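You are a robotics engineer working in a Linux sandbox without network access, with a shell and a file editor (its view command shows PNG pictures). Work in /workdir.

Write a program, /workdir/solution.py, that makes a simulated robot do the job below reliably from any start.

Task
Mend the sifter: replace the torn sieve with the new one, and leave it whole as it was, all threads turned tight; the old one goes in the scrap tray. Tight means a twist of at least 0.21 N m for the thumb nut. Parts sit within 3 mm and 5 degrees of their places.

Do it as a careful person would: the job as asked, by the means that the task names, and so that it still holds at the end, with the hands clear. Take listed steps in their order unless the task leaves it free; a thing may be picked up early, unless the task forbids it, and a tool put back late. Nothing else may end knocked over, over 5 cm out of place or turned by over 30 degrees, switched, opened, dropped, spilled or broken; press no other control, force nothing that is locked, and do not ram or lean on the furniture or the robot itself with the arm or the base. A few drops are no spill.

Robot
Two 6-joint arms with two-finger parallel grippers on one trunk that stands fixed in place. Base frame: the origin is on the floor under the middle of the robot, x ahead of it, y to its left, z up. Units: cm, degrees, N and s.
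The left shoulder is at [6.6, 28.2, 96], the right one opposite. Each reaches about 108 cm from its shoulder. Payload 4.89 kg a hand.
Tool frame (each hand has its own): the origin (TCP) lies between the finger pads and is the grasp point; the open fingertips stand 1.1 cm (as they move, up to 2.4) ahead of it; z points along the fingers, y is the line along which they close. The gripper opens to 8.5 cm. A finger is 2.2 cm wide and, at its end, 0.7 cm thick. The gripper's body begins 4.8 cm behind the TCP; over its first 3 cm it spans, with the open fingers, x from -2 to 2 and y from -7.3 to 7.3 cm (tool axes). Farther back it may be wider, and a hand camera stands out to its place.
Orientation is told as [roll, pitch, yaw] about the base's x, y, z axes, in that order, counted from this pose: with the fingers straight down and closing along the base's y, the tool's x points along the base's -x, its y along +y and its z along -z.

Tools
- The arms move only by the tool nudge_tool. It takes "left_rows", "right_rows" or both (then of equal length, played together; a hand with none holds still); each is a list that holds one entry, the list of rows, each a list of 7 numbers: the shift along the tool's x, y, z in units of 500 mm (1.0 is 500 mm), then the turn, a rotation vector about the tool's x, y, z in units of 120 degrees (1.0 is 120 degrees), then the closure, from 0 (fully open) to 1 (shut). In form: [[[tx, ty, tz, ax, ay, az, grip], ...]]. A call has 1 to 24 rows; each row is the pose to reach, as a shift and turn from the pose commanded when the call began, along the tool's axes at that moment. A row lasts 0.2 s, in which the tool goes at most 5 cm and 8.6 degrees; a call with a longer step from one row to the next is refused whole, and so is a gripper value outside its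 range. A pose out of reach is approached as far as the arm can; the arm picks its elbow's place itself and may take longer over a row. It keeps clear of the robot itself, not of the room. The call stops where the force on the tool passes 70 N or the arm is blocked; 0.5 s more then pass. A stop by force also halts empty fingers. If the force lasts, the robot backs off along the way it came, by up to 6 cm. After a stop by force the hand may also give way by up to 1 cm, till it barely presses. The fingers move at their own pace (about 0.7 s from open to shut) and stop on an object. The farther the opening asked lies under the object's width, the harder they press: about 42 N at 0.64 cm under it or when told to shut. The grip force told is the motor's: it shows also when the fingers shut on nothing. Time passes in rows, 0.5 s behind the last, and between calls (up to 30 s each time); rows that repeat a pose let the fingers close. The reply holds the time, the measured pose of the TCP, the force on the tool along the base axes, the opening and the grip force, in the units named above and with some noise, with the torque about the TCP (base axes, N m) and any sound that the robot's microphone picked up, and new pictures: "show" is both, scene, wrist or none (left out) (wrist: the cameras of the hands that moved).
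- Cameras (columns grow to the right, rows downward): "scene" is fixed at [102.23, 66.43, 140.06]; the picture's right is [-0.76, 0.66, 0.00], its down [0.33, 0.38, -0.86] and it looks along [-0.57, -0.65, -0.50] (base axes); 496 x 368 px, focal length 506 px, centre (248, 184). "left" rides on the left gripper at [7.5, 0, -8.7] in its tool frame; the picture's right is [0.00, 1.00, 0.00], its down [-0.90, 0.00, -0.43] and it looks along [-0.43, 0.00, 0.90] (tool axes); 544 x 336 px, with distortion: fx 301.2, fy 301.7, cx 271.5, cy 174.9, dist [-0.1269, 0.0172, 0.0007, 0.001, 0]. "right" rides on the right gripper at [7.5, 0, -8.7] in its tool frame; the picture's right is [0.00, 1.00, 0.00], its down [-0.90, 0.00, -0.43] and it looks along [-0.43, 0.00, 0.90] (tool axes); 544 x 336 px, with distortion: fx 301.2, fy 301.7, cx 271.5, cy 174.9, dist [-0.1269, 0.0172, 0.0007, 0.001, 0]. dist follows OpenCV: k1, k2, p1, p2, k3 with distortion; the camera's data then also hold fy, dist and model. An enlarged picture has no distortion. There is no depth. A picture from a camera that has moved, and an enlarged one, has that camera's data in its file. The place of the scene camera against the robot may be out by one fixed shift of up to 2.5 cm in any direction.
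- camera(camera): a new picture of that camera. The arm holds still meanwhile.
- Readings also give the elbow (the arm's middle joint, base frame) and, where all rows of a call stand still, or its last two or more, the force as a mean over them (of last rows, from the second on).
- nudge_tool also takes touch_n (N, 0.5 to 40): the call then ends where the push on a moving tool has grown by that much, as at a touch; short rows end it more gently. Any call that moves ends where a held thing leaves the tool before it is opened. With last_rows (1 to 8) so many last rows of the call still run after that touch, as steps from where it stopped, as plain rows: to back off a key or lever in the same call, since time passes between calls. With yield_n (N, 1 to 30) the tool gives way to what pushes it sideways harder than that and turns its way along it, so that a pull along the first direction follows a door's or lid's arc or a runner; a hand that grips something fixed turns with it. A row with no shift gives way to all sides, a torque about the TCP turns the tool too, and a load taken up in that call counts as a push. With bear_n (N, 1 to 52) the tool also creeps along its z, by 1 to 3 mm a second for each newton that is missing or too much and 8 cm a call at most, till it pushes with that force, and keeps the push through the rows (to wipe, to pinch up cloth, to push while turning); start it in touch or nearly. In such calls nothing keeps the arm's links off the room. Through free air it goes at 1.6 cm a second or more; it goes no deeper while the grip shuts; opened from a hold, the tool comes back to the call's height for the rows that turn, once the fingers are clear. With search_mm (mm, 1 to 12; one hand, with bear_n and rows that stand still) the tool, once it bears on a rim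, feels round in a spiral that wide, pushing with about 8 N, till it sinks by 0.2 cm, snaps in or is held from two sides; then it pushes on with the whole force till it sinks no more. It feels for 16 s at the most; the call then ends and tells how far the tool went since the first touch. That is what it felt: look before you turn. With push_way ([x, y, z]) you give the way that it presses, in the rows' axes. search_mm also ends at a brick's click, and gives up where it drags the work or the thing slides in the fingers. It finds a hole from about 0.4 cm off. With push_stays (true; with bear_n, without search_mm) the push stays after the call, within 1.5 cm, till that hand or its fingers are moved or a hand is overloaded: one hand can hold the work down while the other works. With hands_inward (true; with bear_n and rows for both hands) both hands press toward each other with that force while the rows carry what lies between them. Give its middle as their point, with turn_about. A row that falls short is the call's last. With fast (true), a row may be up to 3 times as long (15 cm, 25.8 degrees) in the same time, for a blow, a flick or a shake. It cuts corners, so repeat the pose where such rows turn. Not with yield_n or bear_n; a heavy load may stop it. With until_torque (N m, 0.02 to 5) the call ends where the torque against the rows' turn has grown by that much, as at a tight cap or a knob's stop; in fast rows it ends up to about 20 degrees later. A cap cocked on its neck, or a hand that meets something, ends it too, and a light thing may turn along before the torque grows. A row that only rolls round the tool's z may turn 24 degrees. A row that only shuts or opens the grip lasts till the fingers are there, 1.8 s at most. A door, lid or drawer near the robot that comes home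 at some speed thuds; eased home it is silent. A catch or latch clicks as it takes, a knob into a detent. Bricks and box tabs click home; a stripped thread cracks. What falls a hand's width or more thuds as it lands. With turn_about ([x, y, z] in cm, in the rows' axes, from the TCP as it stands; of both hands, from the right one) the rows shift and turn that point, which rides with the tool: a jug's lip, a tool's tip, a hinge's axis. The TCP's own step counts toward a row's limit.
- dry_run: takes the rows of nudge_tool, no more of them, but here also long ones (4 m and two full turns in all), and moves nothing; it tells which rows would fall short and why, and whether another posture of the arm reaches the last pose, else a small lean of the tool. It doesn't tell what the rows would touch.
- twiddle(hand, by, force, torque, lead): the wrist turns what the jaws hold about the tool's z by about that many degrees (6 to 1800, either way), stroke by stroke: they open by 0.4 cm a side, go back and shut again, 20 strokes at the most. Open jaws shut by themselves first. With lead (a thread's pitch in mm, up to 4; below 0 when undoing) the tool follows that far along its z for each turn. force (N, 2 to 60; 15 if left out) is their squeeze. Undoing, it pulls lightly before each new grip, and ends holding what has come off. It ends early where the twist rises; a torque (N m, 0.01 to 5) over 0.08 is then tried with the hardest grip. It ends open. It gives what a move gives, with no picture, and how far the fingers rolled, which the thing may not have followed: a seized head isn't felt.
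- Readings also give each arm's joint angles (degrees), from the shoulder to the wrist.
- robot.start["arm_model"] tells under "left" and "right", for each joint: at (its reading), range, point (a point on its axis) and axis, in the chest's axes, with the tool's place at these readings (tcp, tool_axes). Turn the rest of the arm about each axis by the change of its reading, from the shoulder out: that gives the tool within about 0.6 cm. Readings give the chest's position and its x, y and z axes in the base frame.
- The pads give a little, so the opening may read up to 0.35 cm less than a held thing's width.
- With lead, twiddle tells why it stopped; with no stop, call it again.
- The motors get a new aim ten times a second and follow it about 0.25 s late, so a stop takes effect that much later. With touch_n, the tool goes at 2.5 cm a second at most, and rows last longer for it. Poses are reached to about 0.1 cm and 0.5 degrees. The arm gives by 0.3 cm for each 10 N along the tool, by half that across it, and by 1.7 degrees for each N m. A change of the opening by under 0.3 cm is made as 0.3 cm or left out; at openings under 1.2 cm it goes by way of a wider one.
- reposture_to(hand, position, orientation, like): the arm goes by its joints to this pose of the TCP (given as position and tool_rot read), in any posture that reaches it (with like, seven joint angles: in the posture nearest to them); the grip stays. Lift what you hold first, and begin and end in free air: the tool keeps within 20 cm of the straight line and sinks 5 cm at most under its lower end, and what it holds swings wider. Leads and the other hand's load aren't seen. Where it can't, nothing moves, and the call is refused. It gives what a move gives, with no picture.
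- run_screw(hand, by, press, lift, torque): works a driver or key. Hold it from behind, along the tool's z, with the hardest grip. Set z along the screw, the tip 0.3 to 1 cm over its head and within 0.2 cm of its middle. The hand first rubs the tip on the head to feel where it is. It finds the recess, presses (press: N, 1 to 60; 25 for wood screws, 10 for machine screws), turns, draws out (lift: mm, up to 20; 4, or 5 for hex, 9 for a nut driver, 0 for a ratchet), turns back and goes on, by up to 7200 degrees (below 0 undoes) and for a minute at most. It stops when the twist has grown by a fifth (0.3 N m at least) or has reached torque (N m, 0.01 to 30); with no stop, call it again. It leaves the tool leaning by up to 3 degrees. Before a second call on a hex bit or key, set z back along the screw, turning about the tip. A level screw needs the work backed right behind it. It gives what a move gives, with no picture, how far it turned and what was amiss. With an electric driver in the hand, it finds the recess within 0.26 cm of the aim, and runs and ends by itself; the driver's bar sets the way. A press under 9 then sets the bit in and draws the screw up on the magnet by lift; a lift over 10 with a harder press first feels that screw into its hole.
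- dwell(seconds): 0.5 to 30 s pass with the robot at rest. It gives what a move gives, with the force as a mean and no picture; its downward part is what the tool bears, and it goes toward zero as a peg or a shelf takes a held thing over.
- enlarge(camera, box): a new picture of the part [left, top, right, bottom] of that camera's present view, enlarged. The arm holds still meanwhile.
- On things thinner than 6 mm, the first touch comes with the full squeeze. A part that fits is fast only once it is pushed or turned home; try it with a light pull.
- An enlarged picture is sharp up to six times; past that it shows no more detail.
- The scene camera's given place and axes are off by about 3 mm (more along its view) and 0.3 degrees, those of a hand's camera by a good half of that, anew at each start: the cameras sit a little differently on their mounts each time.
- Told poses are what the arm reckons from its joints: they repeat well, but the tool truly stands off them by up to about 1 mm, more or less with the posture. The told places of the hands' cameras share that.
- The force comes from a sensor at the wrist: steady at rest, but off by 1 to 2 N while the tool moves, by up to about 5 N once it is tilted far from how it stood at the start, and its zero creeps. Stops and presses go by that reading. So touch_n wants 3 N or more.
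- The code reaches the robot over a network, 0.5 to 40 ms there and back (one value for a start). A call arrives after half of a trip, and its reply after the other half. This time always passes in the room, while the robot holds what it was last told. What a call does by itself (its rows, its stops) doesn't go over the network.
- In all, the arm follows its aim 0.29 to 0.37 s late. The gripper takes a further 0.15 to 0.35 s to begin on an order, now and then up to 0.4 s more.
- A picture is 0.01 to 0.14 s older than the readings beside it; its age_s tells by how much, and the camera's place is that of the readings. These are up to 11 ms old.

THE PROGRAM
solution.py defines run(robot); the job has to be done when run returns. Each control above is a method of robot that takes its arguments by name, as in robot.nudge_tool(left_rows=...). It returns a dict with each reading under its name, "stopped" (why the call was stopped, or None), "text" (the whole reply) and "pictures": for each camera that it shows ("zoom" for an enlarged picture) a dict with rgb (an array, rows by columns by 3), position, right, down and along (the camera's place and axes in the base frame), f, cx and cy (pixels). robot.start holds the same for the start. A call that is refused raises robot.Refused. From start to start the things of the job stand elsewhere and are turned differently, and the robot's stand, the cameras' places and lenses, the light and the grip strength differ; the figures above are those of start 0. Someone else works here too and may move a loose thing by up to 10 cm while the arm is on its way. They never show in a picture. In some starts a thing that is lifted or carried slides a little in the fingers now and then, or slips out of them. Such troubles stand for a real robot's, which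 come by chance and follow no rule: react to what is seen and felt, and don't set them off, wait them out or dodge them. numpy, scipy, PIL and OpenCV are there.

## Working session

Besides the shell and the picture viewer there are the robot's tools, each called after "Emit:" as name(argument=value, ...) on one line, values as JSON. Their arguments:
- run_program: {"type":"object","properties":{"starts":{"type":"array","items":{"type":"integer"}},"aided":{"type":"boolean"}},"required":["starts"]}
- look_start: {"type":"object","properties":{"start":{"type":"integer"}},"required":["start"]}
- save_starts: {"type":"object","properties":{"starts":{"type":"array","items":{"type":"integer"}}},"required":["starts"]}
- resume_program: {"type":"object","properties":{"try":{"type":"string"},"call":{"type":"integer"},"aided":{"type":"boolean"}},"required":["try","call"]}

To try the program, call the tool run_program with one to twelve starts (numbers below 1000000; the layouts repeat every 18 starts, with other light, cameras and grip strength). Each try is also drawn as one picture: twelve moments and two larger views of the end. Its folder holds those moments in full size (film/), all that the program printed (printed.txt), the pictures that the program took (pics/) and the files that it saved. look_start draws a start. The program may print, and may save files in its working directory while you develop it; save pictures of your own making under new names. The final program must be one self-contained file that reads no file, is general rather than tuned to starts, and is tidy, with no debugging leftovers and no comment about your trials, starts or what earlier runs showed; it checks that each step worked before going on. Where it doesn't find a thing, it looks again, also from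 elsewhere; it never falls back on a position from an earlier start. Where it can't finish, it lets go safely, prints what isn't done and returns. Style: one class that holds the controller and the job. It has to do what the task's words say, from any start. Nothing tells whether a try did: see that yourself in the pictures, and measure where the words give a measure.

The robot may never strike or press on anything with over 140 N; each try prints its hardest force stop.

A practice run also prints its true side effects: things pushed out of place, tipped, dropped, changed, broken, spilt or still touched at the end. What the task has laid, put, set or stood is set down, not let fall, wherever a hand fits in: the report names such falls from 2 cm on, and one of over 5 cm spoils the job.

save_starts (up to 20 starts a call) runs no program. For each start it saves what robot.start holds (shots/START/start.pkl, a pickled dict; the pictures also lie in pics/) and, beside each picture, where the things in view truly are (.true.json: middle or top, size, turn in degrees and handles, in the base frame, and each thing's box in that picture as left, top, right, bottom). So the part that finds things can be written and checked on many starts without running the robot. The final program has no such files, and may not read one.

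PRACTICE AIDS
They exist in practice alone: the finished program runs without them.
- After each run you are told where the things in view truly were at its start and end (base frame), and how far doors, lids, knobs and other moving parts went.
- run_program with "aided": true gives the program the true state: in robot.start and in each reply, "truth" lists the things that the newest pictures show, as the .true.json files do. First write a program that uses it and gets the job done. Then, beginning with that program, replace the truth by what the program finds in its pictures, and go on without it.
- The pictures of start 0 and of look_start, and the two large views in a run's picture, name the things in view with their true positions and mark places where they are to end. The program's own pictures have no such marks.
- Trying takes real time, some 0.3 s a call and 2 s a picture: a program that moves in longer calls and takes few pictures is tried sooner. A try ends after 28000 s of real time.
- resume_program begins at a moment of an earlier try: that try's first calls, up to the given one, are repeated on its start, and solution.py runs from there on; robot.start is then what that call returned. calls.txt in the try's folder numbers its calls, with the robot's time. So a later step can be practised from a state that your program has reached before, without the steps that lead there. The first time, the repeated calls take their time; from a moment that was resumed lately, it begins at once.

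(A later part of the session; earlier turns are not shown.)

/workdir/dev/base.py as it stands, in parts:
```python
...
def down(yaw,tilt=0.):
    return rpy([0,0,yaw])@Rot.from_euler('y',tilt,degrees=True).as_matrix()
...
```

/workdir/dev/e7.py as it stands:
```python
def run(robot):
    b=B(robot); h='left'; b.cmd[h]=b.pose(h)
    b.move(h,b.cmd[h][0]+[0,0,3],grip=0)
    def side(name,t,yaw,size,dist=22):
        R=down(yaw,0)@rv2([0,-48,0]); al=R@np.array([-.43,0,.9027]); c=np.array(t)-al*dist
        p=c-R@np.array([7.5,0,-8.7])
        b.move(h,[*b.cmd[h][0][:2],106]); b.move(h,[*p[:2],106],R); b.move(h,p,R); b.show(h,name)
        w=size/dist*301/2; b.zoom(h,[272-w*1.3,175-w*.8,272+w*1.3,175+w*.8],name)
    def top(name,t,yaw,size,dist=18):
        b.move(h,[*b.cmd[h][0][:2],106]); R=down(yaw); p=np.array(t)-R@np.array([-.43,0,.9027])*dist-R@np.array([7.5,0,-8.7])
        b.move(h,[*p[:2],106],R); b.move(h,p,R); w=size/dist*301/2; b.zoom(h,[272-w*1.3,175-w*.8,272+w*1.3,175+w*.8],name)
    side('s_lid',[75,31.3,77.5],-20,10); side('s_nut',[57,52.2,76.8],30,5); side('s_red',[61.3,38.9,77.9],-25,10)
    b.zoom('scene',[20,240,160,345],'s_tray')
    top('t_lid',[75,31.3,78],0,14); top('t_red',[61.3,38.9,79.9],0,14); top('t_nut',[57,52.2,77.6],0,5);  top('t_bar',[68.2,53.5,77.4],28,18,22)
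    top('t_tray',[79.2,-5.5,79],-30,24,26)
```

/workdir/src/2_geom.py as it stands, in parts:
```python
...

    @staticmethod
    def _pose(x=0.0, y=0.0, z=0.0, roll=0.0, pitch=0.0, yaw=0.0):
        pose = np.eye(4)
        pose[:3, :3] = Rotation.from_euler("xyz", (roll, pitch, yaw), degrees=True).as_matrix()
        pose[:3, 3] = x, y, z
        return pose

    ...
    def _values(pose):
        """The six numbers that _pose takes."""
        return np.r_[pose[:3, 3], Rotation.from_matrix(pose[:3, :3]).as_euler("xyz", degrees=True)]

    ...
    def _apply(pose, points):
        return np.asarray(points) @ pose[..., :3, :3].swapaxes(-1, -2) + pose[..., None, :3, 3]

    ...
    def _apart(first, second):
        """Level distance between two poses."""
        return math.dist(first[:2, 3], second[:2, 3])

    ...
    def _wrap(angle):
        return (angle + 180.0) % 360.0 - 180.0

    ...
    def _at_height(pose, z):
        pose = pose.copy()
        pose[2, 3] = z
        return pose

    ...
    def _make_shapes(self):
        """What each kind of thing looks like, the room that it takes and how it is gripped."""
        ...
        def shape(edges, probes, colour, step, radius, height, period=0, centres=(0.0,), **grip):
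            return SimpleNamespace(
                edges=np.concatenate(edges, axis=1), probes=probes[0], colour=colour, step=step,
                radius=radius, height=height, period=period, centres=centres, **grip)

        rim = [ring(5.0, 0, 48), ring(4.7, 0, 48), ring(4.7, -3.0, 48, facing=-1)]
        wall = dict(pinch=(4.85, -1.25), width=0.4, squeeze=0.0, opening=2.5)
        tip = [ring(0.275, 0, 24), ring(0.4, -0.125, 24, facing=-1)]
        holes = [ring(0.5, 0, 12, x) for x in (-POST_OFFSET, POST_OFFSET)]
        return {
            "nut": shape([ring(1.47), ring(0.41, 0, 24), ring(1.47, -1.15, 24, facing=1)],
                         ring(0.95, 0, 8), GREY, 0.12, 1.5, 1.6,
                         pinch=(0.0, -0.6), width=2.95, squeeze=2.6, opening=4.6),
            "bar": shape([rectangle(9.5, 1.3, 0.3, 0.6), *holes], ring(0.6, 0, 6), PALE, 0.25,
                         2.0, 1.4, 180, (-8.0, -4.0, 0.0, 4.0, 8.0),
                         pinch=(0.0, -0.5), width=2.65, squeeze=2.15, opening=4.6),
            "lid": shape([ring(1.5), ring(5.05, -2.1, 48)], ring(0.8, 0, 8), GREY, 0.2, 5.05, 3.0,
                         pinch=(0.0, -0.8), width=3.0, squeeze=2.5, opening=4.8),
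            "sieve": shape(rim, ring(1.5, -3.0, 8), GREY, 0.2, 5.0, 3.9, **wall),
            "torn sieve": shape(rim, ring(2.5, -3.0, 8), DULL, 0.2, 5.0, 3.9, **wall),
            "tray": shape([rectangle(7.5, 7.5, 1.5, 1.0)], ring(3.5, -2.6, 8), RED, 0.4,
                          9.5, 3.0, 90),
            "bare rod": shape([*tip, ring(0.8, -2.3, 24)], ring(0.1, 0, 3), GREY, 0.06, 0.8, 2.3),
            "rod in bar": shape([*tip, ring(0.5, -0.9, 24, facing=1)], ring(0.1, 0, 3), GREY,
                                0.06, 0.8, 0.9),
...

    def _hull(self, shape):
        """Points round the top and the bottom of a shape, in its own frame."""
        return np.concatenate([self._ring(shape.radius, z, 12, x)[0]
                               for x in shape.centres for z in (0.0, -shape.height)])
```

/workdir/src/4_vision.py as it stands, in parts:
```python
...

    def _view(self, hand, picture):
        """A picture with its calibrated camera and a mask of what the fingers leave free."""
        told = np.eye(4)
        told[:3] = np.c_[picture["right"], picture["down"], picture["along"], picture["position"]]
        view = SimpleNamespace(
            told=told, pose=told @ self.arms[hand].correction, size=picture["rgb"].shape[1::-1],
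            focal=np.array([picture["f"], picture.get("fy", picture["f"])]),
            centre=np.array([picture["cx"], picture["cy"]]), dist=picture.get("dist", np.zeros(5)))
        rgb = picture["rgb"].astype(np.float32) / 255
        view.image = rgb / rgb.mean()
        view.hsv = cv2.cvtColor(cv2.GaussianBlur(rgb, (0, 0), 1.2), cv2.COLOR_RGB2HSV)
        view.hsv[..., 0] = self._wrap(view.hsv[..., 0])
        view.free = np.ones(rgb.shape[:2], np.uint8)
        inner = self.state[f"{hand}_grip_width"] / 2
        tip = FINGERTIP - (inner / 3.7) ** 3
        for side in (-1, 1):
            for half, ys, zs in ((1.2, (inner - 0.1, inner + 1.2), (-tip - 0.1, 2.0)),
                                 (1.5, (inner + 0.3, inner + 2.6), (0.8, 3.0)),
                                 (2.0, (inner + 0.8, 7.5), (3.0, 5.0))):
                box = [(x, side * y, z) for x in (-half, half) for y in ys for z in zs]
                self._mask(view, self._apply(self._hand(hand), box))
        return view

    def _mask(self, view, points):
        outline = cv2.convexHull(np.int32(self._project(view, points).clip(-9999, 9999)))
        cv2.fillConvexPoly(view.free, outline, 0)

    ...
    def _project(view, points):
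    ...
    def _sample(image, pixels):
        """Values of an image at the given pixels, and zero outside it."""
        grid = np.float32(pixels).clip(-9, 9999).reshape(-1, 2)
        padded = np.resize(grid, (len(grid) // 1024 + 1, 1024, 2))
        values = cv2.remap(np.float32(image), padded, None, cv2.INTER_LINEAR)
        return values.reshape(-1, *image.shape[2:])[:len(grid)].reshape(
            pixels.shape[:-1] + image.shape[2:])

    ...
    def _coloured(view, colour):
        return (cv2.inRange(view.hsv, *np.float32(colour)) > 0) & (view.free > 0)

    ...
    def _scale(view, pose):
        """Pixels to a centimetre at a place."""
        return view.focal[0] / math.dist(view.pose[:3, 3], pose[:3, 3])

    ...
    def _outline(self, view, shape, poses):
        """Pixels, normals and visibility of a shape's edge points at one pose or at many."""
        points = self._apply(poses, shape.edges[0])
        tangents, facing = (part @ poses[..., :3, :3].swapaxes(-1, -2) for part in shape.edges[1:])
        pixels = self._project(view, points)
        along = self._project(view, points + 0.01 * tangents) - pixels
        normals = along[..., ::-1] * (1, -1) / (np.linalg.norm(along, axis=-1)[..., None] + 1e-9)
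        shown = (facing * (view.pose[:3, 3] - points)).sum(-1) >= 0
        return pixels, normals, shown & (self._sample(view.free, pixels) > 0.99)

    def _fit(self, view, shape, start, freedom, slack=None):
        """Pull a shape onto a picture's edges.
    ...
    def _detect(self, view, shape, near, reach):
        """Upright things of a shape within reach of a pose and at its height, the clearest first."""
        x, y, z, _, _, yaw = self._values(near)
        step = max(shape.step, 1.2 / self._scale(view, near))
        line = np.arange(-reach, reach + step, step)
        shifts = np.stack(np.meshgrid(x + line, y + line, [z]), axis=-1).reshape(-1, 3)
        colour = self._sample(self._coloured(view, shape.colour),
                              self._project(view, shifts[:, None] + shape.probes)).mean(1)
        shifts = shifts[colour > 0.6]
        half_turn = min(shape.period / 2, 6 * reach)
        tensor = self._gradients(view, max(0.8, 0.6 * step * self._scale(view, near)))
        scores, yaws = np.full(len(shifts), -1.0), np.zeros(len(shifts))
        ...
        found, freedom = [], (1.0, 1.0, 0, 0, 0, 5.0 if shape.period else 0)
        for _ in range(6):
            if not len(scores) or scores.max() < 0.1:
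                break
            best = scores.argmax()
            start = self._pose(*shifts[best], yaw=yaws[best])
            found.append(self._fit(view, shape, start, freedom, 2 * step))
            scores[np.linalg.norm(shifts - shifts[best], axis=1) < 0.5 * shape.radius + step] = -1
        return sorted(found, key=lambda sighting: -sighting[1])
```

View /workdir/pics/v1.png

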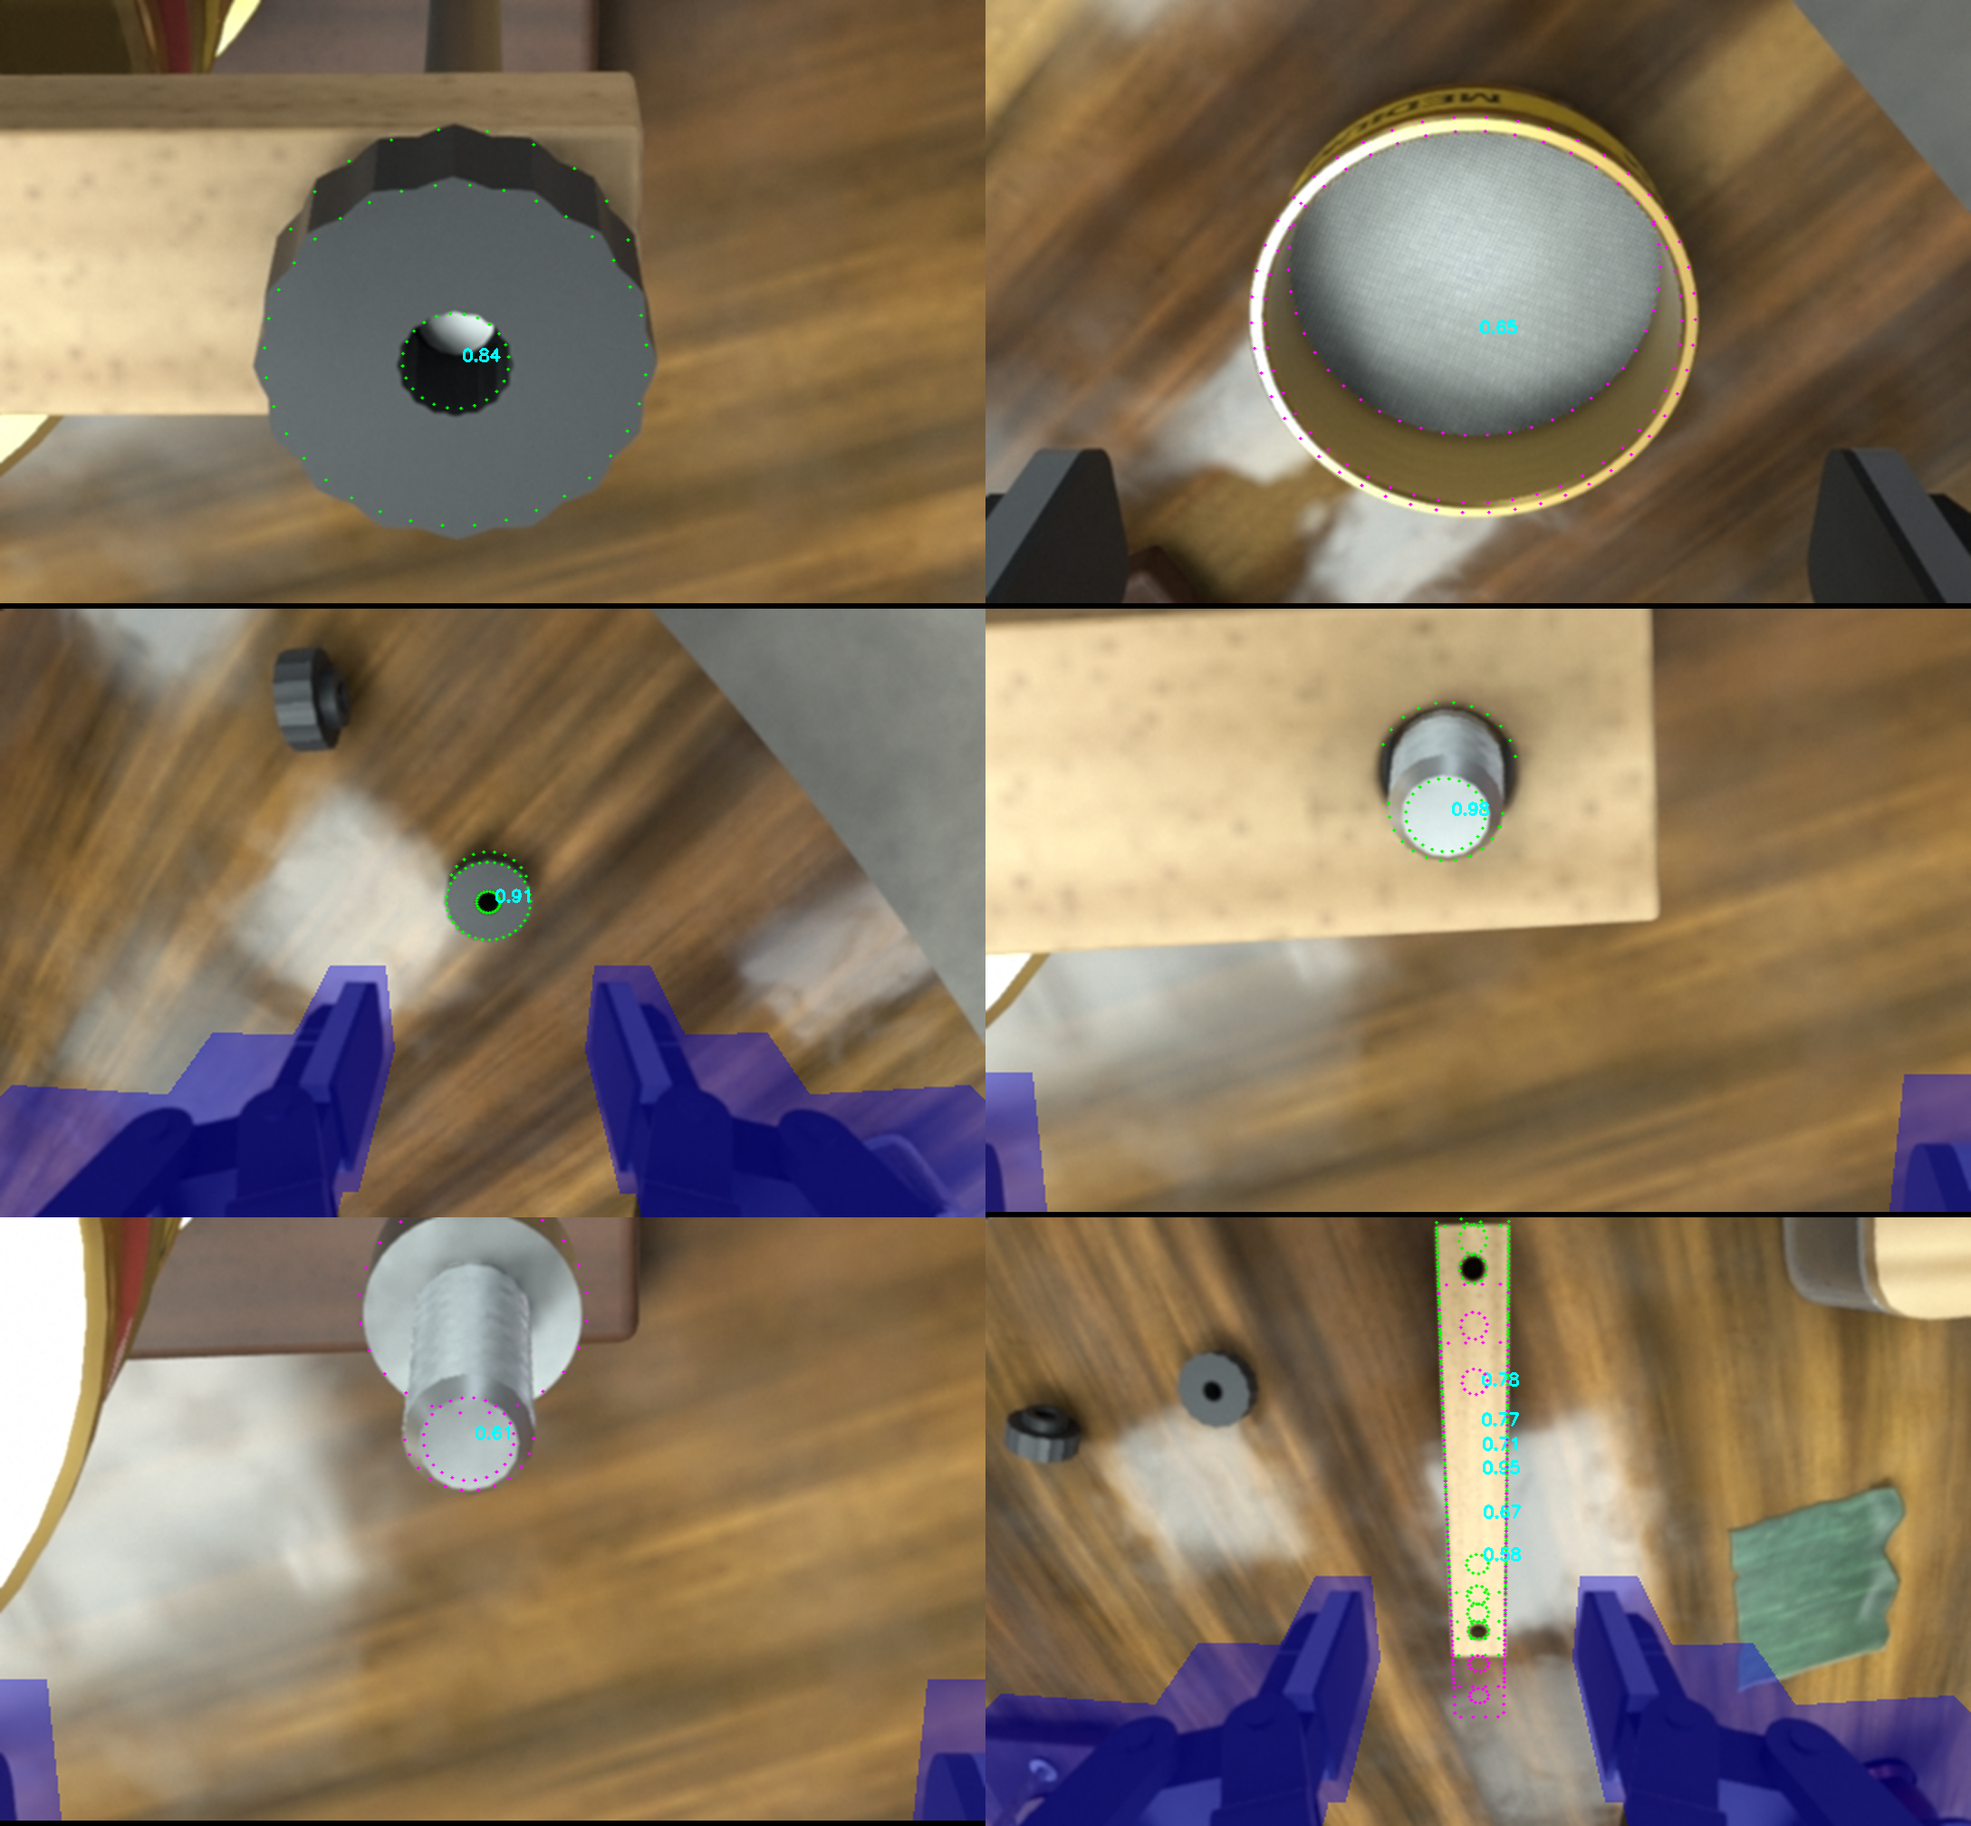

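View /workdir/pics/v2.png

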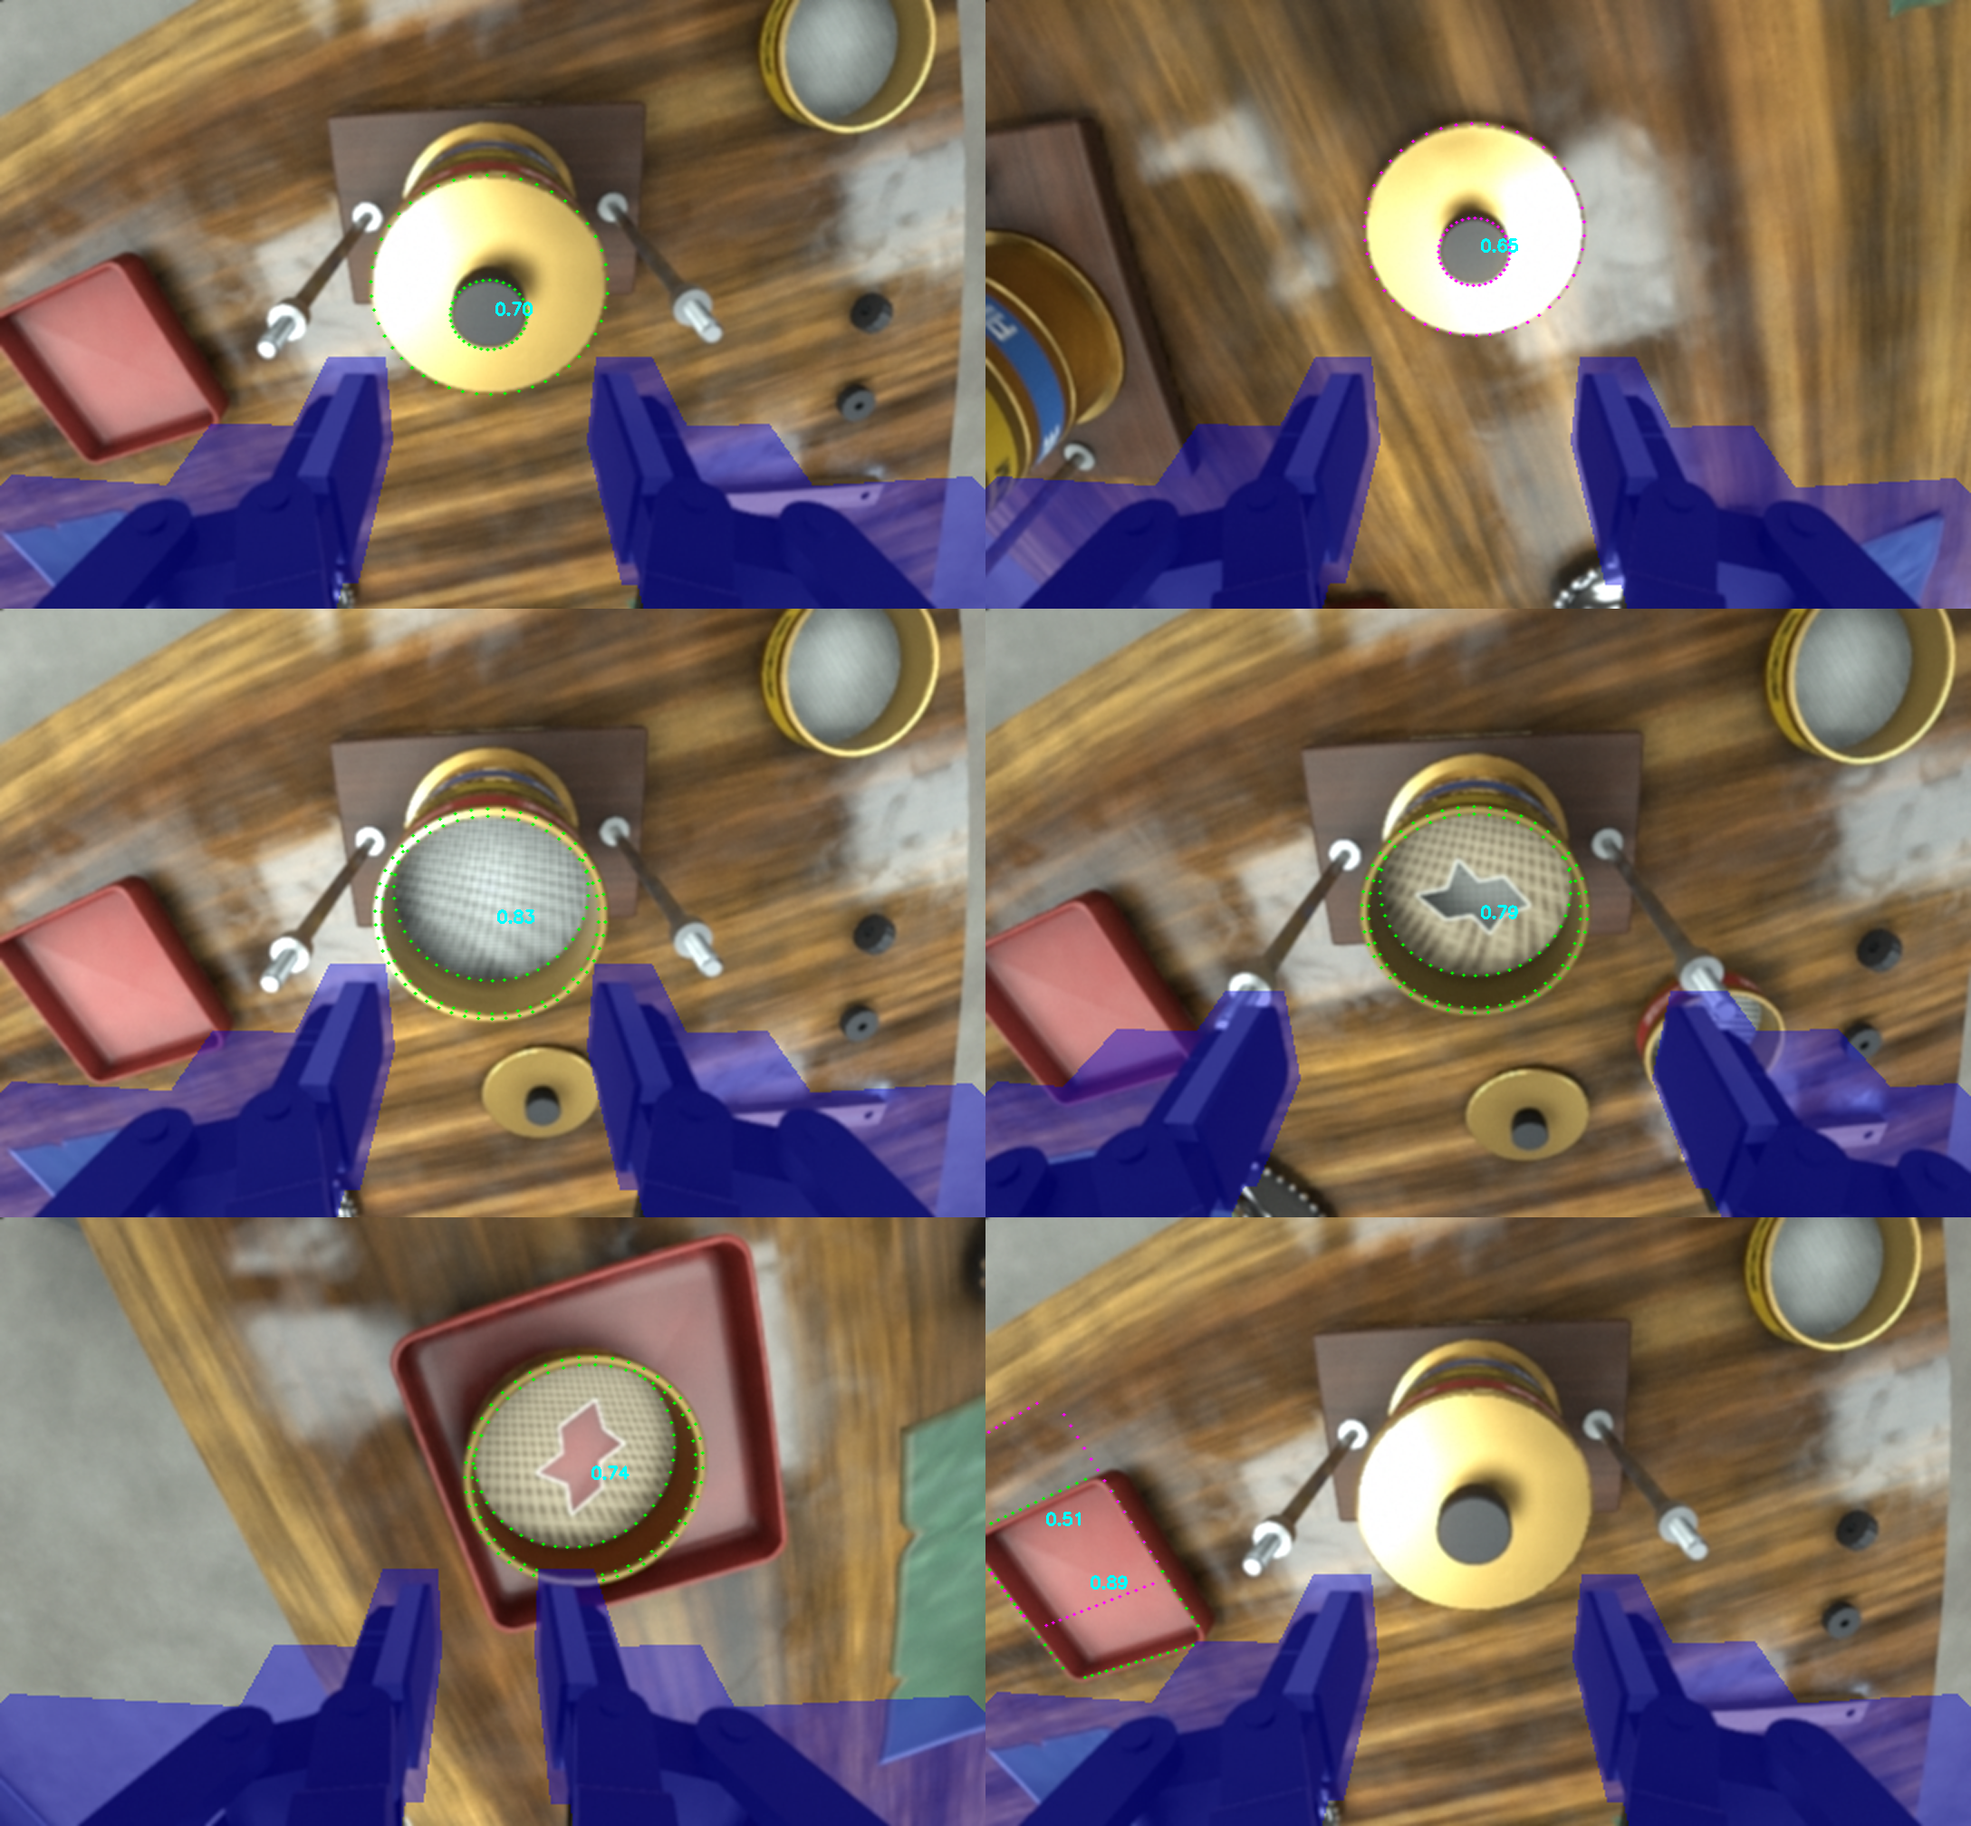

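```bash
cd /workdir && cat > src/0_head.py <<'E'
"""Mend the sifter: take it apart, scrap the torn sieve and rebuild it with the new one.

Lengths are in cm and angles in degrees. Poses are 4 x 4 matrices in the base frame. A part's
origin is the middle of its top. A hand's origin is its TCP, with z from the fingers up to the
wrist, y along the closing line and x away from the camera. A grip is the hand's pose in the
frame of the part. One arm works at a time while the other waits at its side.
"""
import itertools
import math
from types import SimpleNamespace

import cv2
import numpy as np
from numpy.linalg import inv, norm
from scipy.optimize import least_squares
from scipy.spatial.transform import Rotation

# The robot.
TOOL_AXES = np.diag([-1.0, 1.0, -1.0, 1.0])
UPPER_ARM, FOREARM, ARM_OFFSET, WRIST_LINK, HAND_LENGTH = 42.5, 39.2, 13.3, 10.0, 24.2
WRIST_RANGE = 168.0
EASY_REACH = 86.0
FULL_OPENING = 8.5
FINGERTIP = 2.5
PINCH = 1.8

# The sifter, and the table that it stands on.
TABLE = 76.0
ROD_OFFSET = 8.0
ROD_TOP = TABLE + 20.0
NUT_TOP = TABLE + 20.7
BAR_TOP = TABLE + 19.1
LID_TOP = TABLE + 17.7
TOP_RIM = TABLE + 15.3
SIEVE_STEP = 3.2
TRAY_FLOOR = TABLE + 0.4
THREAD_PITCH = 0.125
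THREAD_TURNS = 6.2
SEAT_TORQUE = 0.12
TIGHT_TORQUE = 0.30

# Colours as lowest and highest hue, saturation and value.
GREY = ((-180, 0.0, 0.1), (180, 0.25, 1.0))
DULL = ((-180, 0.0, 0.2), (180, 0.45, 1.0))
PALE = ((15, 0.1, 0.45), (65, 0.6, 1.0))
RED = ((-25, 0.25, 0.2), (14, 1.0, 1.0))
WOOD = ((15, 0.3, 0.12), (45, 0.9, 1.0))
CLEARLY_SEEN = 0.55

# The map of the table: its corner and its size, in cells of 1 cm.
MAP_CORNER, MAP_SIZE = (10, -90), (120, 180)


class SifterMender:
    """Controls both arms and does the job.

    A step that is worth another go raises InterruptedError; RuntimeError ends the job.
    """

    def __init__(self, robot):
        self.robot = robot
        self.state = robot.start
        self.shapes = self._make_shapes()
        self.arms = [self._make_arm("left", 1), self._make_arm("right", -1)]
        self.arm = self.arms[1]
        self.held = self.grip = None
        self.stand = self.table_room = None

        def thing(name, shape, top=None, x=0.0, mounted=True):
            seat = None if top is None else self._pose(x=x, z=top)
            return SimpleNamespace(name=name, shape=self.shapes[shape], seat=seat,
                                   mounted=mounted, pose=None, spot=None)

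        self.nuts = [thing("first nut", "nut", NUT_TOP, -ROD_OFFSET),
                     thing("second nut", "nut", NUT_TOP, ROD_OFFSET)]
        self.bar = thing("clamp bar", "bar", BAR_TOP)
        self.lid = thing("lid", "lid", LID_TOP)
        self.upper = thing("upper sieve", "sieve", TOP_RIM)
        self.torn = thing("torn sieve", "torn sieve", TOP_RIM - SIEVE_STEP)
        self.lower = thing("lower sieve", "sieve", TOP_RIM - 2 * SIEVE_STEP)
        self.new = thing("new sieve", "sieve", TOP_RIM - SIEVE_STEP, mounted=False)
        self.tray = thing("scrap tray", "tray", mounted=False)
        self.things = [*self.nuts, self.bar, self.lid, self.upper, self.torn, self.new,
                       self.lower, self.tray]

    def _make_arm(self, name, side):
        start, chest = self.state, np.array(self.state["chest axes"]).T
        hand = self._pose(*start[f"{name}_position"], *start[f"{name}_tool_rot"])
        base = start["chest position"] + chest @ start["arm_model"][name]["point"][0]
        return SimpleNamespace(
            name=name, side=side, base=base, opening=FULL_OPENING, lens=start["pictures"][name],
            mount=inv(hand) @ self._camera_pose(start["pictures"][name]), correction=None,
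            home=self._pose(*base + (36, 6 * side, 24)))

E
cat > src/1_job.py <<'E'
    # ---- The job

    def run(self):
        covers = [self.bar, self.lid, self.upper]
        steps = [("find the sifter, the new sieve and the tray", self._survey)]
        steps += [(f"unscrew the {nut.name}", self._unscrew, nut) for nut in self.nuts]
        steps += [(f"take off the {part.name}", self._park, part) for part in covers]
        steps += [("put the torn sieve in the tray", self._scrap)]
        steps += [(f"put on the {part.name}", self._mount, part)
                  for part in (self.new, *covers[::-1])]
        steps += [(f"screw the {nut.name} tight", self._screw_on, nut) for nut in self.nuts]
        try:
            while steps:
                self._attempt(*steps[0])
                print("Done:", steps.pop(0)[0])
        except (RuntimeError, InterruptedError, self.robot.Refused) as error:
            print(f"Giving up: {error}. Not done:", "; ".join(step[0] for step in steps))
        self._withdraw()

    def _attempt(self, title, step, *arguments):
        """Do a step, going on from wherever a mishap has left the part."""
        for attempt in range(6):
            try:
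                if self.held and attempt % 2 == 0:
                    self._park(self.held)
                return step(*arguments)
            except InterruptedError as error:
                print(f"Trying again to {title}: {error}")
        raise RuntimeError(f"could not {title}")

    def _withdraw(self):
        """Set down whatever is still held and take the hand clear."""
        for action in (lambda: self._park(self.held), self._release):
            try:
                if self.held:
                    action()
            except (RuntimeError, InterruptedError, self.robot.Refused) as error:
                print("While letting go:", error)
        try:
            self._travel(self.arm.home)
        except (InterruptedError, self.robot.Refused) as error:
            print("While withdrawing:", error)

    def _survey(self):
        """Find the things of the job, map the bare table and set aside a spot for each part."""
        wanted = [(self.nuts[0].shape, NUT_TOP)]
        wanted += [(thing.shape, TABLE + thing.shape.height) for thing in (self.new, self.tray)]
        views, found = [], [[], [], []]
        for arm in self.arms:
            self._use(arm)
            for view in self._sweep():
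                views.append(view)
                for sightings, (shape, z) in zip(found, wanted):
                    sightings += self._detect(view, shape, self._centre_of(view, z), 35)
            stand = self._pair(found[0], found[0])
            if stand is not None and all(found):
                break
        else:
            raise InterruptedError("something is not in sight")
        self._set_stand(stand)
        self.new.pose, self.tray.pose = (max(seen, key=lambda s: s[1])[0] for seen in found[1:])
        self._map_table(views)
        if not self._plan(self.torn, self._tray_places(), self._choices(self.torn)):
            self._reserve(self.torn, self.arms)
        for nut in self.nuts:
            self._reserve(nut, [self._plan_turning(nut).arm])
        for part in (self.bar, self.upper, self.lid):
            self._reserve(part, [self._nearest_arm(part)])

    def _park(self, part):
        """Set a part down on its spot on the table."""
        if part.spot is None:
            self._reserve(part, [self.arm if self.held else self._nearest_arm(part)])
        places = self._turns(part, part.spot)
        self._fetch(part, places, self._choices(part), relay=False)
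        score, place = self._easiest(self.arm, part, self.grip, places)
        if score == -math.inf or self._set_down(place) > 1.0:
            self._block(part)
            raise InterruptedError(f"the spot for the {part.name} is not free")
        self._release()

    def _scrap(self):
        torn, tray = self.torn, self.tray
        self._fetch(torn, self._tray_places(), self._choices(torn))
        self._sight(tray)
        score, place = self._easiest(self.arm, torn, self.grip, self._tray_places())
        if score == -math.inf or self._set_down(place) > 0.8:
            raise InterruptedError("the sieve does not reach the floor of the tray")
        self._release()
        torn.spot = None
        self._confirm(torn, place, 1.5)

    def _tray_places(self):
        height = TRAY_FLOOR + self.torn.shape.height
        return self._turns(self.torn, self._at_height(self.tray.pose, height))

    def _mount(self, part):
        """Nest a sieve or the lid in the sieve below, or pass the bar over the rods."""
        self._fetch(part, [self.stand @ part.seat], self._choices(part, steepest=8))
        self._travel(self._hover(self.stand @ part.seat @ self.grip))
        if part is self.bar:
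            self._sight_stand()
            place, lead_in = self.stand @ part.seat, ROD_TOP - LID_TOP
        else:
            below = next(thing for thing in self.things if thing.mounted)
            self._sight(below)
            place, lead_in = self._at_height(below.pose, part.seat[2, 3]), 0.7
        if self._set_down(place, lead_in) > 0.35:
            raise InterruptedError(f"the {part.name} does not go home")
        self._release()
        part.mounted, part.spot = True, None
        self._confirm(part, place, 0.3)

    def _unscrew(self, nut):
        if nut.mounted:
            work = self._plan_turning(nut)
            nut.pose = self._with_yaw(nut.pose, work.low)
            self._use(work.arm)
            if not self._reach_for(nut, work.grip):
                raise InterruptedError(f"the {nut.name} has moved")
            self._run_off(nut, work)
        self._park(nut)

    def _screw_on(self, nut):
        work = self._plan_turning(nut)
        mouth = NUT_TOP + THREAD_TURNS * THREAD_PITCH
        if nut.mounted:
            self._unscrew(nut)
        place = self._with_yaw(self._at_height(self.stand @ nut.seat, mouth), work.high)
        self._fetch(nut, [place], [(work.arm, work.grip)])
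        self._travel(self._hover(place @ self.grip))
        if not self._sight_rod(nut, place):
            self._sight_stand()
            raise InterruptedError("the stand has moved")
        unloaded = self._weigh()
        if abs(self._set_down(place)) > 0.4:
            raise InterruptedError(f"the {nut.name} does not rest on its rod")
        self._turn(nut, self.grip, work.low - work.high, 14)
        if not self._is_caught(unloaded):
            raise InterruptedError(f"the {nut.name} has not caught the thread")
        self.held, nut.mounted, nut.spot = None, True, None
        nut.pose = place @ self._pose(z=THREAD_PITCH * (work.low - work.high) / 360)
        self._run_on(nut, work)
        self._release()
        self._confirm(nut, self._at_height(place, NUT_TOP), 0.3)

E
cat > src/2_threads.py <<'E'
    # ---- Threads

    def _run_off(self, nut, work):
        """Undo a nut stroke by stroke, until it comes away with a light pull."""
        span = work.high - work.low
        unloaded = self._weigh()
        self._close_on(nut, 0.0)
        for _ in range(math.ceil((THREAD_TURNS + 2) * 360 / span)):
            self._turn(nut, work.grip, span)
            if not self._is_caught(unloaded):
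                nut.mounted, self.held, self.grip = False, nut, work.grip
                return self._lift()
            self._swing_back(nut, work, work.low)
            self._close_on(nut, nut.shape.squeeze)
        self._release()
        raise InterruptedError(f"the {nut.name} does not come off")

    def _run_on(self, nut, work):
        """Run a nut down its thread, slowly over the last turn, and turn it tight."""
        span = work.high - work.low
        while (to_go := (nut.pose[2, 3] - NUT_TOP) / THREAD_PITCH * 360) > -720:
            self._swing_back(nut, work, work.high)
            self._close_on(nut, nut.shape.squeeze)
            angle, rate = (min(span, to_go - 200), 23) if to_go > 260 else (span, 7)
            if not self._turn(nut, work.grip, -angle, rate, until_torque=SEAT_TORQUE):
                continue
            self._swing_back(nut, work, min(self._yaw_within(work) + 60, work.high))
            self._close_on(nut, 0.0)
            if self._turn(nut, work.grip, -44, 2, until_torque=TIGHT_TORQUE):
                if nut.pose[2, 3] < NUT_TOP + 1.5 * THREAD_PITCH:
                    return
                break
        self._release()
        raise InterruptedError(f"the {nut.name} does not tighten on the bar")

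    def _turn(self, nut, grip, angle, rate=23, lead=THREAD_PITCH, **options):
        """Turn the hand about a nut's axis, following the thread. Tells if the twist stopped it."""
        if not np.allclose(grip[:2, 2:], 0):
            rate = min(rate, 8)
        angles = np.linspace(0, angle, math.ceil(abs(angle) / rate) + 1)[1:]
        before = self._values(self._hand())[5]
        stopped = self._play([inv(grip) @ self._pose(z=lead * a / 360, yaw=a) @ grip
                              for a in angles], **options)
        if stopped and "torque" not in stopped:
            self._release()
            raise InterruptedError(stopped)
        sign = math.copysign(1, angle)
        turned = sign * ((sign * (self._values(self._hand())[5] - before) + 15) % 360 - 15)
        nut.pose = nut.pose @ self._pose(z=lead * turned / 360)
        return bool(stopped)

    def _swing_back(self, nut, work, yaw):
        """Let go of a nut on its rod and set the open fingers round it at another yaw."""
        self._set_opening(nut.shape.width + 1.2)
        self._turn(nut, work.grip, yaw - self._yaw_within(work), lead=0.0)
        self._follow([self._with_yaw(nut.pose, yaw) @ work.grip])

    def _yaw_within(self, work):
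        middle = (work.low + work.high) / 2
        return middle + self._wrap(self._values(self._hand())[5] - middle)

    def _is_caught(self, unloaded):
        """Whether the thread holds the gripped nut against a light pull."""
        for _ in range(2):
            self._follow([self._pose(z=0.2) @ self._hand()], hold=3)
            if self._reading("mean force")[2] < unloaded - 3.0:
                return True
        return False

    def _weigh(self):
        """The upward force that the wrist reads at rest."""
        self._play([np.eye(4)] * 3)
        return self._reading("mean force")[2]

E
cat > src/3_handling.py <<'E'
    # ---- Picking up and setting down

    def _fetch(self, part, places, choices, relay=True):
        """Pick a part up so that it can be set down at one of the places."""
        for _ in range(5):
            if self.held is part:
                return
            if part.pose is None:
                self._search(part)
            plan = self._plan(part, places, choices)
            if plan is None and relay:
                self._reserve(part, self.arms)
                self._park(part)
            elif plan is None:
                self._block(part)
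                raise InterruptedError(f"no grip suits the {part.name} and its spot")
            else:
                arm, grip, part.pose = plan
                self._use(arm)
                if self._reach_for(part, grip):
                    self._close_on(part, part.shape.squeeze)
                    part.mounted, self.held, self.grip = False, part, grip
                    self._lift()
        if self.held is not part:
            raise InterruptedError(f"the {part.name} is not where it was seen")

    def _reach_for(self, part, grip):
        """Bring the open fingers round a part. False if it turns out to be elsewhere."""
        if self.arm.correction is None:
            self._calibrate(part)
        self._travel(self._hover(part.pose @ grip), part.shape.opening)
        expected = part.pose
        self._sight(part, from_here=True)
        if self._apart(part.pose, expected) > 1.0 or self._apart(self._hand(), expected @ grip) > 1:
            return False
        if self._lower(part.pose @ grip) > 0.25:
            self._release()
            raise InterruptedError(f"the fingers do not get round the {part.name}")
        return True

    def _close_on(self, part, opening):
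        self._set_opening(opening)
        if not self._grips(part):
            self._release()
            raise InterruptedError(f"the fingers have missed the {part.name}")

    def _grips(self, part):
        width, nominal = self._reading("grip_width"), part.shape.width
        return self._reading("grip_force") > 5 and max(0.15, nominal - 0.5) < width < nominal + 0.6

    def _lift(self):
        """Draw the held part straight up, and leave it if it sticks."""
        part, start = self.held, self._hand()
        if self._follow([self._pose(z=3.0) @ start], 1.0, hold=0, touch_n=12):
            self._follow([start])
            self._release()
            part.mounted = part.pose[2, 3] > TABLE + 2 * part.shape.height
            raise InterruptedError(f"the {part.name} sticks")
        self._travel(self._hover(self._hand(), 0.0))

    def _set_down(self, place, lead_in=0.0):
        """Lower the held part on to a place until it bears. Returns how far above it stays."""
        self._travel(self._hover(place @ self.grip))
        self._gauge()
        goal = place @ self.grip
        if self._ease(self.arm, goal, self.held) == -math.inf:
            raise InterruptedError(f"the {self.held.name} lies too askew in the fingers")
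        self._travel(self._hover(goal))
        gap = self._lower(goal, lead_in + 0.8, 1.2)
        if lead_in and gap > 0.2:
            self._follow([self._pose(z=-0.5) @ goal], 0.1, hold=0, touch_n=10)
        return self._hand()[2, 3] - goal[2, 3]

    def _lower(self, goal, slow=0.4, beyond=0.0):
        """Go straight down to a pose or past it, but only until something is felt."""
        for z, step, force in ((slow, 2.0, 6), (-beyond, 0.12, 4)):
            above = self._at_height(goal, self._hand()[2, 3])
            if self._follow([above, self._pose(z=z) @ goal], step, hold=0, touch_n=force):
                break
        return self._hand()[2, 3] - goal[2, 3]

    def _release(self):
        """Open the fingers a little and rise clear."""
        part, self.held = self.held, None
        if part:
            part.pose = self._resting(self._hand() @ inv(self.grip))
        self._set_opening(min(FULL_OPENING, self._reading("grip_width") + 1.3))
        self._travel(self._hover(self._hand()))

    def _resting(self, pose):
        return self._with_yaw(pose, self._values(pose)[5])

E
cat > src/4_finding.py <<'E'
    # ---- Finding things

    def _sweep(self):
        """Wide pictures from high over the working arm's side of the table."""
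        for x, y, z in ((40, 40, 120), (62, 50, 118), (76, 30, 114), (58, 22, 120),
                        (44, 8, 120), (66, 0, 114)):
            self._travel(self._pose(x, y * self.arm.side, z), FULL_OPENING)
            yield self._picture()

    def _sight(self, thing, from_here=False):
        """Bring a thing's pose up to date, searching for it if it has left its place."""
        if not from_here:
            self._take_stance(thing.shape, thing.pose)
        seen = self._observe(thing.shape, thing.pose)
        if thing.mounted and (seen is None or self._apart(seen, thing.pose) > 0.7):
            self._sight_stand()
            self._take_stance(thing.shape, thing.pose)
            seen = self._observe(thing.shape, thing.pose)
        if seen is None:
            self._search(thing)
        else:
            thing.pose = seen

    def _confirm(self, part, place, tolerance):
        """Check that a part lies where it was set down."""
        seen = self._observe(part.shape, place)
        if seen is None:
            self._take_stance(part.shape, place, turn=90)
            seen = self._observe(part.shape, place)
        part.pose = place if seen is None else seen
        if seen is None or self._apart(seen, place) > tolerance:
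            raise InterruptedError(f"the {part.name} is not seen in its place")

    def _search(self, thing):
        """Look for a thing from several sides round where it last was, then over the table."""
        shape = thing.shape
        last = thing.pose if thing.pose is not None else self._hand()
        near = self._at_height(self._resting(last), TABLE + shape.height)
        others = [other for other in self.things if other is not thing and other is not self.held
                  and other.shape is shape and other.pose is not None and not other.mounted]

        def close_views():
            for turn in (0, 120, 120):
                self._take_stance(shape, near, 24, turn)
                yield self._picture()

        for count, view in enumerate(itertools.chain(close_views(), self._sweep())):
            area = (near, 16) if count < 3 else (self._centre_of(view, near[2, 3]), 35)
            for pose, _ in self._detect(view, shape, *area):
                if all(self._apart(pose, other.pose) > shape.radius for other in others):
                    thing.pose, thing.mounted = pose, False
                    return
        raise RuntimeError(f"the {thing.name} is nowhere to be seen")

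    def _rod_mark(self, nut):
        """What shows at the top of a nut's rod, and its pose."""
        if nut.mounted:
            return nut.shape, nut.pose
        shape = self.shapes["rod in bar" if self.bar.mounted else "bare rod"]
        return shape, self._at_height(self.stand @ nut.seat, ROD_TOP)

    def _sight_rod(self, nut, place):
        """Move a place on to the axis of a nut's rod. False if the rod is not seen."""
        shape, pose = self._rod_mark(nut)
        for turn in (0, 60):
            self._take_stance(shape, pose, turn=turn)
            seen = self._observe(shape, pose, 1.0)
            if seen is not None:
                place[:2, 3] = seen[:2, 3]
                return True
        return False

    def _sight_stand(self):
        """Bring the stand's pose up to date from its two rods."""
        for turn in (0, 120, 120, 120):
            ends = [np.eye(4), np.eye(4)]
            if all(self._sight_rod(nut, end) for nut, end in zip(self.nuts, ends)):
                stand = self._pair([(ends[0], 1)], [(ends[1], 1)])
                if stand is not None:
                    return self._set_stand(stand)
            middle = self._at_height(self.stand, ROD_TOP)
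            self._take_stance(self.bar.shape, middle, 18, turn)
            view = self._picture()
            stand = self._pair(*(self._detect(view, shape, self._at_height(middle, pose[2, 3]), 20)
                                 for shape, pose in map(self._rod_mark, self.nuts)))
            if stand is not None:
                self._set_stand(stand)
        raise InterruptedError("the rods of the stand are not in sight")

    def _pair(self, firsts, seconds):
        """The stand's pose from the best two sightings that lie as far apart as its rods."""
        axis = (1, 0) if self.stand is None else self.stand[:2, 0]
        pairs = [(p + q, a[:2, 3], b[:2, 3]) for a, p in firsts for b, q in seconds
                 if abs(self._apart(a, b) - 2 * ROD_OFFSET) < 0.6 and (b - a)[:2, 3] @ axis >= 0]
        if not pairs:
            return None
        _, a, b = max(pairs, key=lambda pair: pair[0])
        return self._pose(*(a + b) / 2, yaw=math.degrees(math.atan2(*(b - a)[::-1])))

    def _set_stand(self, stand):
        self.stand = stand
        for thing in self.things:
            if thing.mounted:
                z = (thing.seat if thing.pose is None else thing.pose)[2, 3]
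                thing.pose = self._at_height(stand @ thing.seat, z)

    def _observe(self, shape, near, reach=1.5):
        """The pose of a thing close to where it is expected, from where the hand is; or None."""
        view = self._picture(self._apply(near, self._hull(shape, reach)))
        seen = self._detect(view, shape, near, reach)
        return seen[0][0] if seen else None

    def _gauge(self):
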